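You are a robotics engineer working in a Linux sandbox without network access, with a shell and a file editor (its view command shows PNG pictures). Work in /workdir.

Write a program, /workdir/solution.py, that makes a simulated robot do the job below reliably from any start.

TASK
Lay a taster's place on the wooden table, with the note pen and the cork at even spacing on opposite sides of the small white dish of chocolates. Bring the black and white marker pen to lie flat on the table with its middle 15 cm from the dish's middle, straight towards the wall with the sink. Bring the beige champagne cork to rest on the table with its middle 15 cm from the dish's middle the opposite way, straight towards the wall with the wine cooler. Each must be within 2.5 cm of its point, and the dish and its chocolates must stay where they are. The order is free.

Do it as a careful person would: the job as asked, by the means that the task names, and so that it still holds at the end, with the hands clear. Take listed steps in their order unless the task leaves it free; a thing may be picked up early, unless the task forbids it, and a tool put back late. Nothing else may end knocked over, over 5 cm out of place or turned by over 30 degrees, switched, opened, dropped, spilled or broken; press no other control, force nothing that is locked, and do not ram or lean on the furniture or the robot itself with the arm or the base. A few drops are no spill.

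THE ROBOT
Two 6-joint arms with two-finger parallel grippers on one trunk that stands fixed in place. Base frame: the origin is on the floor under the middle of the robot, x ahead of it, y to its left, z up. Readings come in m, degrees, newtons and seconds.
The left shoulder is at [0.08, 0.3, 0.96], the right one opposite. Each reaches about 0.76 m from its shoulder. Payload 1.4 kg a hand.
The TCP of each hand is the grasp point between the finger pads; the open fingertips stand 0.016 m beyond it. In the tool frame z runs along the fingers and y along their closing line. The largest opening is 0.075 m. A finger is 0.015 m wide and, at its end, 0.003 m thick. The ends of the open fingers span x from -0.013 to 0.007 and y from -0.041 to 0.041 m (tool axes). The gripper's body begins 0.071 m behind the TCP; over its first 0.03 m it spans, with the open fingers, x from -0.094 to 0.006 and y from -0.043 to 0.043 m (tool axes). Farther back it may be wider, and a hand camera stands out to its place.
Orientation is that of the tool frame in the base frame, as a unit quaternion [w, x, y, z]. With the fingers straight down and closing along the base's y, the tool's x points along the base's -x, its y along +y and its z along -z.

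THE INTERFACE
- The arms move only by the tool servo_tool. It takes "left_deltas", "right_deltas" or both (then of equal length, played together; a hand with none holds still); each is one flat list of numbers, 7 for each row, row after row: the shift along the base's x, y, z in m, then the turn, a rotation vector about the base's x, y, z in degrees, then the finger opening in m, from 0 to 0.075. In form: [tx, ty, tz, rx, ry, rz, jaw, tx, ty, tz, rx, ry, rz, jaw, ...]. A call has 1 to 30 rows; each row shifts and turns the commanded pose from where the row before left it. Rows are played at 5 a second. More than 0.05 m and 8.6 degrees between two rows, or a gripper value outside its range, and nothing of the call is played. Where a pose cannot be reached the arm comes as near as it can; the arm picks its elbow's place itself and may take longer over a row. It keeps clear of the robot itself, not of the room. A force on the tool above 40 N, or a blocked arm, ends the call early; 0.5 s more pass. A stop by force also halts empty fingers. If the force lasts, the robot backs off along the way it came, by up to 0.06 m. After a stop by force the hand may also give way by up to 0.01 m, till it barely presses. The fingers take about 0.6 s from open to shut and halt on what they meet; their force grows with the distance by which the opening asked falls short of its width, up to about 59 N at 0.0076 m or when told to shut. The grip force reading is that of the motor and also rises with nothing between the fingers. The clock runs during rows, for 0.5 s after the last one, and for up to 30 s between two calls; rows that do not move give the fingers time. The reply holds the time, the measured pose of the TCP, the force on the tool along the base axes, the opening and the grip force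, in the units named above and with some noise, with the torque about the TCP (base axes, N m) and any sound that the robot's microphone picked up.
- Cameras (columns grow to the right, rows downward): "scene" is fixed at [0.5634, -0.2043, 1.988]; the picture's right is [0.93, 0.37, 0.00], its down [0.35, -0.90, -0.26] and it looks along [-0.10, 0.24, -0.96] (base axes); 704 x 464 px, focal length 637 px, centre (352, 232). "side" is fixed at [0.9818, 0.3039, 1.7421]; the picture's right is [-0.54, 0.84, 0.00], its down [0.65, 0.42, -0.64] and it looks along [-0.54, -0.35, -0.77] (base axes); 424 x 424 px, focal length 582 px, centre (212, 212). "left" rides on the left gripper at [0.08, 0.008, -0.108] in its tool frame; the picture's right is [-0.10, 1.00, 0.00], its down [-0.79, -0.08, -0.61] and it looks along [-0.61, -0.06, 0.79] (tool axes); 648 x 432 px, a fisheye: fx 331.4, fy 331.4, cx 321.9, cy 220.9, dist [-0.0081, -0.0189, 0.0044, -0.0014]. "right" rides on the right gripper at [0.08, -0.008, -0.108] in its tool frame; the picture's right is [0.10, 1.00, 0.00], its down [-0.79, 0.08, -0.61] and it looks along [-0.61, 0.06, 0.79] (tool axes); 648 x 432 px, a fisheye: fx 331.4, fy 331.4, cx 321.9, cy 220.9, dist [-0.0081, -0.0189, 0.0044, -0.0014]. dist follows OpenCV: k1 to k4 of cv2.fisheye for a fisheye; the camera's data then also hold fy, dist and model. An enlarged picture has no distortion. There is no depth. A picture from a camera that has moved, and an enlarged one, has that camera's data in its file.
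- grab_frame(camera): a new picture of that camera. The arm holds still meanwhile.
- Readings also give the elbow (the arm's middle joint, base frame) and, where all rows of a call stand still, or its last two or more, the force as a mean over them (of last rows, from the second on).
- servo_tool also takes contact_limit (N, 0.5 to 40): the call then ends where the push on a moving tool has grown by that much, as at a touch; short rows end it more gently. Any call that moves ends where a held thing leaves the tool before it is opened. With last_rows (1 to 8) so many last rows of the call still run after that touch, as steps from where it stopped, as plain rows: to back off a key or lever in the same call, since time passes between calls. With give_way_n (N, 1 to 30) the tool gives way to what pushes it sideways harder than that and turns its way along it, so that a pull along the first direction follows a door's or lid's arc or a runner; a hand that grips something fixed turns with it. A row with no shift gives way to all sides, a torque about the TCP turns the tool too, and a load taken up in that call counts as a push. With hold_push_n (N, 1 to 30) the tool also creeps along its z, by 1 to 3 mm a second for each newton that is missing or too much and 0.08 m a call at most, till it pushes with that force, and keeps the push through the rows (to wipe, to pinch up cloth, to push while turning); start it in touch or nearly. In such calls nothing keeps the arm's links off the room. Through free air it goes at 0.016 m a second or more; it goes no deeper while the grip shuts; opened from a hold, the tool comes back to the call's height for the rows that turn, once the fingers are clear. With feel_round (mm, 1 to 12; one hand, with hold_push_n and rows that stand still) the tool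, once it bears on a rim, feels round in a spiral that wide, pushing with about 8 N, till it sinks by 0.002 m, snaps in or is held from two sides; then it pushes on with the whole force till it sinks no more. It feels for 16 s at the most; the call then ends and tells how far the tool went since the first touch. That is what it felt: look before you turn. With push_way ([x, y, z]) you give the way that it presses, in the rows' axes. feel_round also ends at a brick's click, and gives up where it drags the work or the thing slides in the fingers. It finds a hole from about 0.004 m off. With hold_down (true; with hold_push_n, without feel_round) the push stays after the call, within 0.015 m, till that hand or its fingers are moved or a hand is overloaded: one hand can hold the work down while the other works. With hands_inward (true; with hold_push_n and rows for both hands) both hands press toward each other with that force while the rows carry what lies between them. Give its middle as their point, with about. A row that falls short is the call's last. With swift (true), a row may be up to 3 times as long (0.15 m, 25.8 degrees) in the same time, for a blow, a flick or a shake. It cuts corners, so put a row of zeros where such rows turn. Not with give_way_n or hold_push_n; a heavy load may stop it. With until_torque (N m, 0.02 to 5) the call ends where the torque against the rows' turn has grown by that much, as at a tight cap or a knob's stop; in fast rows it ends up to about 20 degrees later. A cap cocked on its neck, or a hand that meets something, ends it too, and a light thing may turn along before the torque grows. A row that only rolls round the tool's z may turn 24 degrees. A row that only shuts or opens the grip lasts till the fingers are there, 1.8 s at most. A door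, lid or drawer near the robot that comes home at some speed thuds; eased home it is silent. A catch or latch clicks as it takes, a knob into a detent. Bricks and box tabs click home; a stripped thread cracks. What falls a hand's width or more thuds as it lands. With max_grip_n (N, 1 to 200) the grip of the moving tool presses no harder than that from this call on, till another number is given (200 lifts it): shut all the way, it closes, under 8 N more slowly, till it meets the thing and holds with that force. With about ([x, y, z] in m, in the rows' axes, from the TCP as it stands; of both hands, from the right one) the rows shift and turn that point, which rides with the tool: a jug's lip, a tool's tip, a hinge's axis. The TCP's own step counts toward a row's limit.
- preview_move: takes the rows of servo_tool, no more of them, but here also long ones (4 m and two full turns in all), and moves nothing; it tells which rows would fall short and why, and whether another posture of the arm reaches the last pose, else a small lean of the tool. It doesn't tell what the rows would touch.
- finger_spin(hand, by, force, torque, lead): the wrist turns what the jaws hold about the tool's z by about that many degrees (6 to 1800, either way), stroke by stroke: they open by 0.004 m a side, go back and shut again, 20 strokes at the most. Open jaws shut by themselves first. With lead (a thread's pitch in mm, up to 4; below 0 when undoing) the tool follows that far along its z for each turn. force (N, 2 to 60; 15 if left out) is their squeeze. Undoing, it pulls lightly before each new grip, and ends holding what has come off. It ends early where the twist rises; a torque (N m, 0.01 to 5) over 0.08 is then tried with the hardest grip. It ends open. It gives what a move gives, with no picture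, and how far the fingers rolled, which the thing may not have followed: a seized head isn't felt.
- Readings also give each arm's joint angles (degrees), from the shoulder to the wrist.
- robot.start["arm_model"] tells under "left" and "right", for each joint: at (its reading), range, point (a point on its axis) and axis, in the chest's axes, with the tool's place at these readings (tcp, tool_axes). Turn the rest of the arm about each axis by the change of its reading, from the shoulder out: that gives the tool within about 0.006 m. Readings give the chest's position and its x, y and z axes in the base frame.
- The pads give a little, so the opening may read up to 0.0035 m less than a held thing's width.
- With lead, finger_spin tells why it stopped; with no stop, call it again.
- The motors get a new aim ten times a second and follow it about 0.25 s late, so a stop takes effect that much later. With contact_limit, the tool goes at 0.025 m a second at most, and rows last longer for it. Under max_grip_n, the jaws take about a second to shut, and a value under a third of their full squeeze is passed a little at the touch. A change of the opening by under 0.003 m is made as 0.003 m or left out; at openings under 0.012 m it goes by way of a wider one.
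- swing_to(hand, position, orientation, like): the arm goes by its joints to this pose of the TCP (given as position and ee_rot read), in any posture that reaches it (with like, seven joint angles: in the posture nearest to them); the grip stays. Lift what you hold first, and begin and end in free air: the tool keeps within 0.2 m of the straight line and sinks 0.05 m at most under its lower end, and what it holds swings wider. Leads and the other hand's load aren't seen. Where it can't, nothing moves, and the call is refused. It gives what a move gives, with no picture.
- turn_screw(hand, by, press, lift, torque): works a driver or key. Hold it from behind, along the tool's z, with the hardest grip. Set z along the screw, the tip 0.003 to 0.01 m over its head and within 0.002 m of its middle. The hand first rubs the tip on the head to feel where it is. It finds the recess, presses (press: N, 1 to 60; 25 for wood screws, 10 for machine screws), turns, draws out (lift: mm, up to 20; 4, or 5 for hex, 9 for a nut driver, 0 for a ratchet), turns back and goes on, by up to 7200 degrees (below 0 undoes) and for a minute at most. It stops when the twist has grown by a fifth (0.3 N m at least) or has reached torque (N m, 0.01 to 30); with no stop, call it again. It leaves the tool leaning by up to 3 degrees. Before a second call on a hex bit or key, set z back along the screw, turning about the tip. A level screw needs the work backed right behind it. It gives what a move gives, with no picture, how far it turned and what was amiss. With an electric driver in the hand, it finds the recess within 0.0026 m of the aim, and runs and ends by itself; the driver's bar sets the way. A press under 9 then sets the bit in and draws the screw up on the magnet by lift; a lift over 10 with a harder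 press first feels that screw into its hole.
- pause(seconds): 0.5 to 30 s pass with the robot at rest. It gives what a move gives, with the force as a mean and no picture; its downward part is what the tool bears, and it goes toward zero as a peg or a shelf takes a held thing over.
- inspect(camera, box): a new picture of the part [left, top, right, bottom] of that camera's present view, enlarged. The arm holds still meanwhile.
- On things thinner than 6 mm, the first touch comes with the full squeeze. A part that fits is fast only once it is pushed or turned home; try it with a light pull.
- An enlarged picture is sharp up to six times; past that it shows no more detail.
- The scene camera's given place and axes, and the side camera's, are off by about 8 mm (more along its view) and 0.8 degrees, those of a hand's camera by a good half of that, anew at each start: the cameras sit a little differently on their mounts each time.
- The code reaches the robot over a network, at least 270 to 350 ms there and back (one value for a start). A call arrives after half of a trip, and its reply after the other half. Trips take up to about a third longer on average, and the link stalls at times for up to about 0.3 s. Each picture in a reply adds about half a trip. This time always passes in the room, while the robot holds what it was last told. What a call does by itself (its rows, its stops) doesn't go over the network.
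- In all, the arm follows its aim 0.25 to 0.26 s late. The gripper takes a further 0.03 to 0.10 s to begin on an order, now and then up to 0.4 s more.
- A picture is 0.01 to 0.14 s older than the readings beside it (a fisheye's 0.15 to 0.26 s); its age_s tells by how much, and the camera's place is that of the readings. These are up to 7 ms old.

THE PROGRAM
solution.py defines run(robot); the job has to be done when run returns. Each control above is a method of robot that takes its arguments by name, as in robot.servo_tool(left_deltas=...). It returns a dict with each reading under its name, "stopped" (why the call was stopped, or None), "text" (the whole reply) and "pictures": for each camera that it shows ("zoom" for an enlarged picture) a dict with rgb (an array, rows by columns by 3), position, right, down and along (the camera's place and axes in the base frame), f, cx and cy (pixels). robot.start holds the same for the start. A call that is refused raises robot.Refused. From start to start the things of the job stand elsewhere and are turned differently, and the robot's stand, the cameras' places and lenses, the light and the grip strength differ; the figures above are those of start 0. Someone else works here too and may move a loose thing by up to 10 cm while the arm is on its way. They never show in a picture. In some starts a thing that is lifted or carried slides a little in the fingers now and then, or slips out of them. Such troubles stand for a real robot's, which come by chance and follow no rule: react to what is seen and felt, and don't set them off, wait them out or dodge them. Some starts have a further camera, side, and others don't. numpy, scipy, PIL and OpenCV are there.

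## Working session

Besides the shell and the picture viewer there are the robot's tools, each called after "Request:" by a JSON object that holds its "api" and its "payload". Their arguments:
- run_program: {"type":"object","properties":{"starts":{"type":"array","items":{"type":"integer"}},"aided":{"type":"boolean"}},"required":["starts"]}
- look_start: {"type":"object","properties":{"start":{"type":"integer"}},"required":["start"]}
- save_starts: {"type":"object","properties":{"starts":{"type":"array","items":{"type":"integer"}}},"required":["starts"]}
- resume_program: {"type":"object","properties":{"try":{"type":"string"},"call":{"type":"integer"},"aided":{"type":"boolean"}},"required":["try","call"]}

Start 0 reads:
t: 0.0
left_position: [0.3069, 0.3023, 1.0331]
left_ee_rot: [0.003, 0.0, 1.0, 0.003]
left_wrist_force: [-0.5, -0.2, -0.4]
left_torque: [-0.02, 0.0, -0.03]
left_gripper_width: 0.075
left_grasp_force: 0.1
left_joint angles: [-0.3, 4.8, 0.0, 87.3, 87.4, 90.3, -0.2]
left_elbow: [0.1019, 0.3001, 1.2229]
right_position: [0.2369, -0.4623, 1.0342]
right_ee_rot: [0.0, 0.003, 1.0, -0.003]
right_wrist_force: [-0.3, 0.2, -0.8]
right_torque: [0.0, 0.03, 0.03]
right_gripper_width: 0.075
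right_grasp_force: 0.0
right_joint angles: [-36.2, 1.4, 0.0, 90.8, 87.7, 90.3, -35.8]
right_elbow: [0.0811, -0.316, 1.2238]
chest position: [-0.0001, -0.0001, 0.9601]
chest axes: [[1.0, 0.0, 0.0], [0.0, 1.0, 0.0], [0.0, 0.0, 1.0]]
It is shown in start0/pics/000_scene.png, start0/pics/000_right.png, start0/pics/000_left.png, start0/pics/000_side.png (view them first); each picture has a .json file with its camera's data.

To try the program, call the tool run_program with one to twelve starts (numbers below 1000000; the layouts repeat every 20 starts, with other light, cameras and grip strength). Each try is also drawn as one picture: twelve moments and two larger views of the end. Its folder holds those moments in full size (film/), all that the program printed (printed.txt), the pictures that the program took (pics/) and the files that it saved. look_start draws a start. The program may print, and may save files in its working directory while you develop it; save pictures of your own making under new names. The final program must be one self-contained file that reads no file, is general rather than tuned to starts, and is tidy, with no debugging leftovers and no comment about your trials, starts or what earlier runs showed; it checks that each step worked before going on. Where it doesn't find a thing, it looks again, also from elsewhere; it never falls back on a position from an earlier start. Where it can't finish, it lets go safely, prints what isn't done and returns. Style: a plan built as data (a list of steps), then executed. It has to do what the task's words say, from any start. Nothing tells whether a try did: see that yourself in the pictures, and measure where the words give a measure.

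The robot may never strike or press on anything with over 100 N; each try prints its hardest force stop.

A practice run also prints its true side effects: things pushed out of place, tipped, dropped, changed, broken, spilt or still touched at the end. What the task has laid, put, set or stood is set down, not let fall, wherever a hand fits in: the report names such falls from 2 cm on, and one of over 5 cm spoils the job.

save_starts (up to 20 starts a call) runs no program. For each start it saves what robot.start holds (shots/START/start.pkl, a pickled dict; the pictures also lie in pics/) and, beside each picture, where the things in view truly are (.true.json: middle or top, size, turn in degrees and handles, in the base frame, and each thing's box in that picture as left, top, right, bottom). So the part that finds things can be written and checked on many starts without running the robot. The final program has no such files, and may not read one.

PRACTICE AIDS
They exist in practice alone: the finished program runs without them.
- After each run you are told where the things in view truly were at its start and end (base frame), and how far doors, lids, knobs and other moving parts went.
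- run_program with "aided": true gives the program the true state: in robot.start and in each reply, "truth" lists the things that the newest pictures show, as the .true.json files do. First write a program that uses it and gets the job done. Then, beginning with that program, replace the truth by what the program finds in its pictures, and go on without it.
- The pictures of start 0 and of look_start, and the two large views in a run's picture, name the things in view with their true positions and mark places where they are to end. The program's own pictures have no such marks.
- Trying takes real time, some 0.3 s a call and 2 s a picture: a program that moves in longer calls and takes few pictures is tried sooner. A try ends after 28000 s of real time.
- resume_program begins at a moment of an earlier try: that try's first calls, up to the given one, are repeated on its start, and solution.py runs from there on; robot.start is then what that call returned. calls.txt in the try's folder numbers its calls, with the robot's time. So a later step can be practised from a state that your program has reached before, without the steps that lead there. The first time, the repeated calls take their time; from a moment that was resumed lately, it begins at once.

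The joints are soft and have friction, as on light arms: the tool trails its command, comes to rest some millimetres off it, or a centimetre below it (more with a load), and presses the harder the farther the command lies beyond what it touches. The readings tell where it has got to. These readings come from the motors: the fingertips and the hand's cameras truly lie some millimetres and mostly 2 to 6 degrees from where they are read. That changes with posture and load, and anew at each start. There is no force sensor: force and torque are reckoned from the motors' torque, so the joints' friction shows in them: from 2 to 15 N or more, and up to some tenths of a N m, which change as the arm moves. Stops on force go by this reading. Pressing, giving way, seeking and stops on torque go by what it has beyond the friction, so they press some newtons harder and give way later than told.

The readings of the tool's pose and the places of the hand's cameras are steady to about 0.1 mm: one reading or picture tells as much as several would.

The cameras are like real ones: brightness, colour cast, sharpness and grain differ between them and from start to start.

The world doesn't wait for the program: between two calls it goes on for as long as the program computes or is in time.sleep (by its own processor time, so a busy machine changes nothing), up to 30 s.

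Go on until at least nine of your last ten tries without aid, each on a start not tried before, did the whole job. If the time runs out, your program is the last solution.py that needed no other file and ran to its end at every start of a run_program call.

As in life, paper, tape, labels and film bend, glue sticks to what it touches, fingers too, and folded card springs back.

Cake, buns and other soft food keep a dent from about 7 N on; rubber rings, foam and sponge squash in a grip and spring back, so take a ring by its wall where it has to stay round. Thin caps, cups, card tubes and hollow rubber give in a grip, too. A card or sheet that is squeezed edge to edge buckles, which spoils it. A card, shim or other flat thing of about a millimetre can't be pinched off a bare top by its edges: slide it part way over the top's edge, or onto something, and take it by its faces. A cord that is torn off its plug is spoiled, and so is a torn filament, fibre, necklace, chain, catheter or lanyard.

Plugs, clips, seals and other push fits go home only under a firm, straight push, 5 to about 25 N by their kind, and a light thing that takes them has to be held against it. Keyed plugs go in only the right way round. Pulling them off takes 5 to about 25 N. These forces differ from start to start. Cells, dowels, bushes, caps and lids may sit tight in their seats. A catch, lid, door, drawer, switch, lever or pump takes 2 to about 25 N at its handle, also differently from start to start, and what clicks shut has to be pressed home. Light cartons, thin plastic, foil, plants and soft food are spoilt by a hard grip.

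```bash
cd /workdir; ls -laR . | head -50; for f in start0/pics/*.json; do echo $f; cat $f; echo; done; nproc; python3 -c "import cv2, numpy, scipy; print(cv2.__version__, numpy.__version__, scipy.__version__)"; pip list 2>/dev/null
```

```text
.:
total 16
drwxr-xr-x  4 agent agent 4096 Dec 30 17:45 .
drwxr-xr-x 22 root  root  4096 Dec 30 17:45 ..
drwxr-xr-x  2 agent agent 4096 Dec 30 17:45 pics
drwxr-xr-x  3 agent agent 4096 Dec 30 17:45 start0

./pics:
total 8
drwxr-xr-x 2 agent agent 4096 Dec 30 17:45 .
drwxr-xr-x 4 agent agent 4096 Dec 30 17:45 ..

./start0:
total 12
drwxr-xr-x 3 agent agent 4096 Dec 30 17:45 .
drwxr-xr-x 4 agent agent 4096 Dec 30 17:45 ..
drwxr-xr-x 2 agent agent 4096 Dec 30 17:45 pics

./start0/pics:
total 1508
drwxr-xr-x 2 agent agent   4096 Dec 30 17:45 .
drwxr-xr-x 3 agent agent   4096 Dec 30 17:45 ..
-rw-r--r-- 1 agent agent    276 Jan  1  1970 000_left.json
-rw-r--r-- 1 agent agent 359537 Jan  1  1970 000_left.png
-rw-r--r-- 1 agent agent    275 Jan  1  1970 000_right.json
-rw-r--r-- 1 agent agent 391326 Jan  1  1970 000_right.png
-rw-r--r-- 1 agent agent    195 Jan  1  1970 000_scene.json
-rw-r--r-- 1 agent agent 507692 Jan  1  1970 000_scene.png
-rw-r--r-- 1 agent agent    196 Jan  1  1970 000_side.json
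-rw-r--r-- 1 agent agent 254102 Jan  1  1970 000_side.png
start0/pics/000_left.json
{"position": [0.2275, 0.3105, 1.1406], "right": [0.0973, 0.9953, 0.0067], "down": [0.783, -0.0807, 0.6167], "along": [0.6143, -0.0547, -0.7872], "f": 331.4, "cx": 321.9, "cy": 220.9, "fy": 331.4, "dist": [-0.0081, -0.0189, 0.0044, -0.0014], "model": "fisheye", "age_s": 0.206}
start0/pics/000_right.json
{"position": [0.157, -0.4688, 1.1432], "right": [-0.0907, 0.9959, -0.0047], "down": [0.788, 0.0746, 0.6112], "along": [0.609, 0.0517, -0.7914], "f": 331.4, "cx": 321.9, "cy": 220.9, "fy": 331.4, "dist": [-0.0081, -0.0189, 0.0044, -0.0014], "model": "fisheye", "age_s": 0.247}
start0/pics/000_scene.json
{"position": [0.5634, -0.2043, 1.988], "right": [0.9302, 0.367, 0.0], "down": [0.3541, -0.8975, -0.263], "along": [-0.0965, 0.2446, -0.9648], "f": 637.4, "cx": 352.0, "cy": 232.0, "age_s": 0.076}
start0/pics/000_side.json
{"position": [0.9818, 0.3039, 1.7421], "right": [-0.541, 0.841, 0.0], "down": [0.6453, 0.4151, -0.6413], "along": [-0.5394, -0.3469, -0.7673], "f": 582.5, "cx": 212.0, "cy": 212.0, "age_s": 0.081}
2
4.12.0 2.3.5 1.16.1
```

View /workdir/start0/pics/000_scene.png

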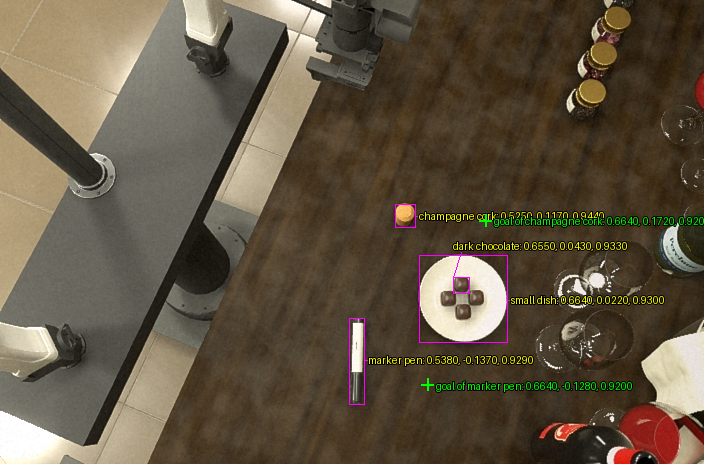

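View /workdir/start0/pics/000_right.png

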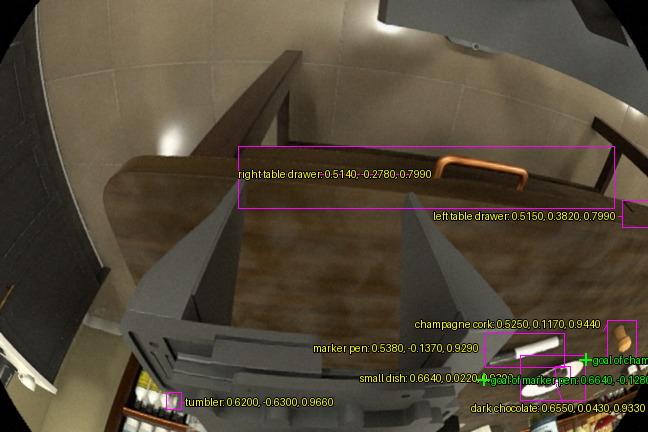

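View /workdir/start0/pics/000_left.png

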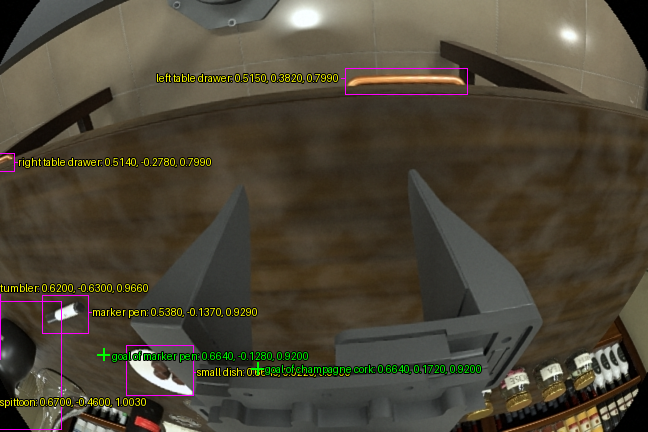

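View /workdir/start0/pics/000_side.png

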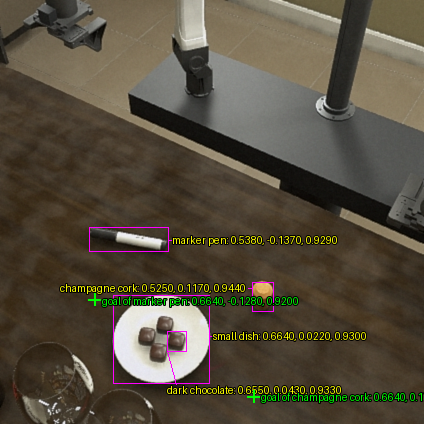

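Request:
{"api": "save_starts", "payload": {"starts": [0,1,2,3,4,5,6,7,8,9,10,11,12,13,14,15,16,17,18,19]}}

```text
shots/0: start.pkl, pics/000_scene.true.json, pics/000_right.true.json, pics/000_left.true.json, pics/000_side.true.json
shots/1: start.pkl, pics/000_scene.true.json, pics/000_right.true.json, pics/000_left.true.json, pics/000_side.true.json
shots/2: start.pkl, pics/000_scene.true.json, pics/000_right.true.json, pics/000_left.true.json, pics/000_side.true.json
shots/3: start.pkl, pics/000_scene.true.json, pics/000_right.true.json, pics/000_left.true.json, pics/000_side.true.json
shots/4: start.pkl, pics/000_scene.true.json, pics/000_right.true.json, pics/000_left.true.json, pics/000_side.true.json
shots/5: start.pkl, pics/000_scene.true.json, pics/000_right.true.json, pics/000_left.true.json, pics/000_side.true.json
shots/6: start.pkl, pics/000_scene.true.json, pics/000_right.true.json, pics/000_left.true.json, pics/000_side.true.json
shots/7: start.pkl, pics/000_scene.true.json, pics/000_right.true.json, pics/000_left.true.json, pics/000_side.true.json
shots/8: start.pkl, pics/000_scene.true.json, pics/000_right.true.json, pics/000_left.true.json, pics/000_side.true.json
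shots/9: start.pkl, pics/000_scene.true.json, pics/000_right.true.json, pics/000_left.true.json, pics/000_side.true.json
shots/10: start.pkl, pics/000_scene.true.json, pics/000_right.true.json, pics/000_left.true.json, pics/000_side.true.json
shots/11: start.pkl, pics/000_scene.true.json, pics/000_right.true.json, pics/000_left.true.json, pics/000_side.true.json
shots/12: start.pkl, pics/000_scene.true.json, pics/000_right.true.json, pics/000_left.true.json, pics/000_side.true.json
shots/13: start.pkl, pics/000_scene.true.json, pics/000_right.true.json, pics/000_left.true.json, pics/000_side.true.json
shots/14: start.pkl, pics/000_scene.true.json, pics/000_right.true.json, pics/000_left.true.json, pics/000_side.true.json
shots/15: start.pkl, pics/000_scene.true.json, pics/000_right.true.json, pics/000_left.true.json, pics/000_side.true.json
shots/16: start.pkl, pics/000_scene.true.json, pics/000_right.true.json, pics/000_left.true.json, pics/000_side.true.json
shots/17: start.pkl, pics/000_scene.true.json, pics/000_right.true.json, pics/000_left.true.json, pics/000_side.true.json
shots/18: start.pkl, pics/000_scene.true.json, pics/000_right.true.json, pics/000_left.true.json, pics/000_side.true.json
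shots/19: start.pkl, pics/000_scene.true.json, pics/000_right.true.json, pics/000_left.true.json, pics/000_side.true.json
```

```bash
cd /workdir; ls shots/0 shots/0/pics; cat shots/0/pics/000_scene.true.json; echo; python3 -c "
import pickle
d=pickle.load(open('shots/0/start.pkl','rb'))
for k,v in d.items():
    if k=='pictures':
        for c,p in v.items(): print(c,{a:(b if a!='rgb' else b.shape) for a,b in p.items()})
    else: print(k,repr(v))
"
```

```text
shots/0:
pics
start.pkl

shots/0/pics:
000_left.json
000_left.png
000_left.true.json
000_right.json
000_right.png
000_right.true.json
000_scene.json
000_scene.png
000_scene.true.json
000_side.json
000_side.png
000_side.true.json
{"time_s": 0.0, "things": [{"name": "marker pen", "centre": [0.538, -0.137, 0.929], "size": [0.135, 0.02, 0.018], "yaw": -70.0, "tilt": 0, "foot_top_z": [0.92, 0.938], "box": [349, 318, 364, 404]}, {"name": "tasting table", "top": [0.643, 0.05, 0.92], "size": [1.46, 0.675], "yaw": -90.0}, {"name": "champagne cork", "centre": [0.525, 0.117, 0.944], "size": [0.032, 0.032, 0.048], "yaw": -3.0, "tilt": 0, "foot_top_z": [0.92, 0.968], "box": [395, 204, 415, 227]}, {"name": "small dish", "centre": [0.664, 0.022, 0.93], "size": [0.144, 0.14, 0.02], "yaw": -90.0, "tilt": 0, "foot_top_z": [0.92, 0.94], "box": [419, 255, 507, 342]}, {"name": "left table drawer", "centre": [0.515, 0.382, 0.799], "handles": [[0.302, 0.382, 0.814]], "moves": "slides", "axis": [-1.0, 0.0, 0.0], "now": 0.0, "shut_open": [0.0, 0.34]}, {"name": "right table drawer", "centre": [0.514, -0.278, 0.799], "handles": [[0.302, -0.278, 0.814]], "moves": "slides", "axis": [-1.0, 0.0, 0.0], "now": 0.0, "shut_open": [0.0, 0.34]}, {"name": "tumbler", "centre": [0.62, -0.63, 0.966], "size": [0.08, 0.078, 0.092], "yaw": -90.0, "tilt":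 0, "foot_top_z": [0.92, 1.012]}, {"name": "spittoon", "centre": [0.67, -0.46, 1.003], "size": [0.144, 0.14, 0.167], "yaw": -100.0, "tilt": 0, "foot_top_z": [0.92, 1.087]}, {"name": "dark chocolate", "centre": [0.655, 0.043, 0.933], "size": [0.027, 0.027, 0.017], "yaw": 109.0, "tilt": 0, "foot_top_z": [0.925, 0.942], "box": [453, 277, 469, 293]}]}
stopped None
text 't: 0.0\nleft_position: [0.3069, 0.3023, 1.0331]\nleft_ee_rot: [0.003, 0.0, 1.0, 0.003]\nleft_wrist_force: [-0.5, -0.2, -0.4]\nleft_torque: [-0.02, 0.0, -0.03]\nleft_gripper_width: 0.075\nleft_grasp_force: 0.1\nleft_joint angles: [-0.3, 4.8, 0.0, 87.3, 87.4, 90.3, -0.2]\nleft_elbow: [0.1019, 0.3001, 1.2229]\nright_position: [0.2369, -0.4623, 1.0342]\nright_ee_rot: [0.0, 0.003, 1.0, -0.003]\nright_wrist_force: [-0.3, 0.2, -0.8]\nright_torque: [0.0, 0.03, 0.03]\nright_gripper_width: 0.075\nright_grasp_force: 0.0\nright_joint angles: [-36.2, 1.4, 0.0, 90.8, 87.7, 90.3, -35.8]\nright_elbow: [0.0811, -0.316, 1.2238]\nchest position: [-0.0001, -0.0001, 0.9601]\nchest axes: [[1.0, 0.0, 0.0], [0.0, 1.0, 0.0], [0.0, 0.0, 1.0]]'
t 0.0
left_position [0.3069, 0.3023, 1.0331]
left_ee_rot [0.003, 0.0, 1.0, 0.003]
left_wrist_force [-0.5, -0.2, -0.4]
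left_torque [-0.02, 0.0, -0.03]
left_gripper_width 0.075
left_grasp_force 0.1
left_joint angles [-0.3, 4.8, 0.0, 87.3, 87.4, 90.3, -0.2]
left_elbow [0.1019, 0.3001, 1.2229]
right_position [0.2369, -0.4623, 1.0342]
right_ee_rot [0.0, 0.003, 1.0, -0.003]
right_wrist_force [-0.3, 0.2, -0.8]
right_torque [0.0, 0.03, 0.03]
right_gripper_width 0.075
right_grasp_force 0.0
right_joint angles [-36.2, 1.4, 0.0, 90.8, 87.7, 90.3, -35.8]
right_elbow [0.0811, -0.316, 1.2238]
chest position [-0.0001, -0.0001, 0.9601]
chest axes [[1.0, 0.0, 0.0], [0.0, 1.0, 0.0], [0.0, 0.0, 1.0]]
scene {'position': array([ 0.5634, -0.2043,  1.988 ]), 'right': array([0.9302, 0.367 , 0.    ]), 'down': array([ 0.3541, -0.8975, -0.263 ]), 'along': array([-0.0965,  0.2446, -0.9648]), 'f': 637.4, 'cx': 352.0, 'cy': 232.0, 'age_s': 0.076, 'rgb': (464, 704, 3)}
right {'position': array([ 0.157 , -0.4688,  1.1432]), 'right': array([-0.0907,  0.9959, -0.0047]), 'down': array([0.788 , 0.0746, 0.6112]), 'along': array([ 0.609 ,  0.0517, -0.7914]), 'f': 331.4, 'cx': 321.9, 'cy': 220.9, 'fy': 331.4, 'dist': array([-0.0081, -0.0189,  0.0044, -0.0014]), 'model': 'fisheye', 'age_s': 0.247, 'rgb': (432, 648, 3)}
left {'position': array([0.2275, 0.3105, 1.1406]), 'right': array([0.0973, 0.9953, 0.0067]), 'down': array([ 0.783 , -0.0807,  0.6167]), 'along': array([ 0.6143, -0.0547, -0.7872]), 'f': 331.4, 'cx': 321.9, 'cy': 220.9, 'fy': 331.4, 'dist': array([-0.0081, -0.0189,  0.0044, -0.0014]), 'model': 'fisheye', 'age_s': 0.206, 'rgb': (432, 648, 3)}
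side {'position': array([0.9818, 0.3039, 1.7421]), 'right': array([-0.541,  0.841,  0.   ]), 'down': array([ 0.6453,  0.4151, -0.6413]), 'along': array([-0.5394, -0.3469, -0.7673]), 'f': 582.5, 'cx': 212.0, 'cy': 212.0, 'age_s': 0.081, 'rgb': (424, 424, 3)}
arm_model {'left': {'at': [-0.27, 4.85, 0.0, 87.34, 87.44, 90.3, -0.24], 'range': [[-148.0, 173.0], [-88.0, 118.0], [0.0, 0.0], [2.0, 175.0], [-88.0, 88.0], [2.0, 178.0], [-118.0, 118.0]], 'point': [[0.06, 0.3, -0.0409], [0.08, 0.3001, 0.0], [0.08, 0.3001, 0.0], [0.1023, 0.3002, 0.2631], [0.3494, 0.3013, 0.3136], [0.3894, 0.3016, 0.2399], [0.3501, 0.3016, 0.2044]], 'axis': [[0.0, 0.0, -1.0], [-0.0047, 1.0, 0.0], [0.0, 0.0, 0.0], [-0.0047, 1.0, 0.0], [-0.0047, 1.0, 0.0], [1.0, 0.0047, 0.0064], [-0.0064, -0.0053, 1.0]], 'slides': [False, False, False, False, False, False, False], 'tcp': [0.3069, 0.3022, 0.0731], 'tool_axes': [[-1.0, -0.0005, -0.0064], [-0.0006, 1.0, 0.0053], [0.0064, 0.0053, -1.0]]}, 'right': {'at': [-36.2, 1.39, 0.0, 90.78, 87.67, 90.26, -35.82], 'range': [[-148.0, 173.0], [-88.0, 118.0], [0.0, 0.0], [2.0, 175.0], [-88.0, 88.0], [2.0, 178.0], [-118.0, 118.0]], 'point': [[0.06, -0.3, -0.0409], [0.0762, -0.3118, 0.0], [0.0762, -0.3118, 0.0], [0.0813, -0.3156, 0.2639], [0.2807, -0.4615, 0.3146], [0.3128, -0.485, 0.2407], [0.2809, -0.4619, 0.2053]], 'axis': [[0.0, 0.0, 1.0], [0.5906, 0.807, 0.0], [0.0, 0.0, 0.0], [0.5906, 0.807, 0.0], [0.5906, 0.807, 0.0], [-0.8069, 0.5906, -0.0027], [-0.0004, -0.0052, -1.0]], 'slides': [False, False, False, False, False, False, False], 'tcp': [0.2368, -0.4622, 0.0743], 'tool_axes': [[-1.0, 0.0067, 0.0004], [0.0067, 1.0, -0.0052], [-0.0004, -0.0052, -1.0]]}}
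```

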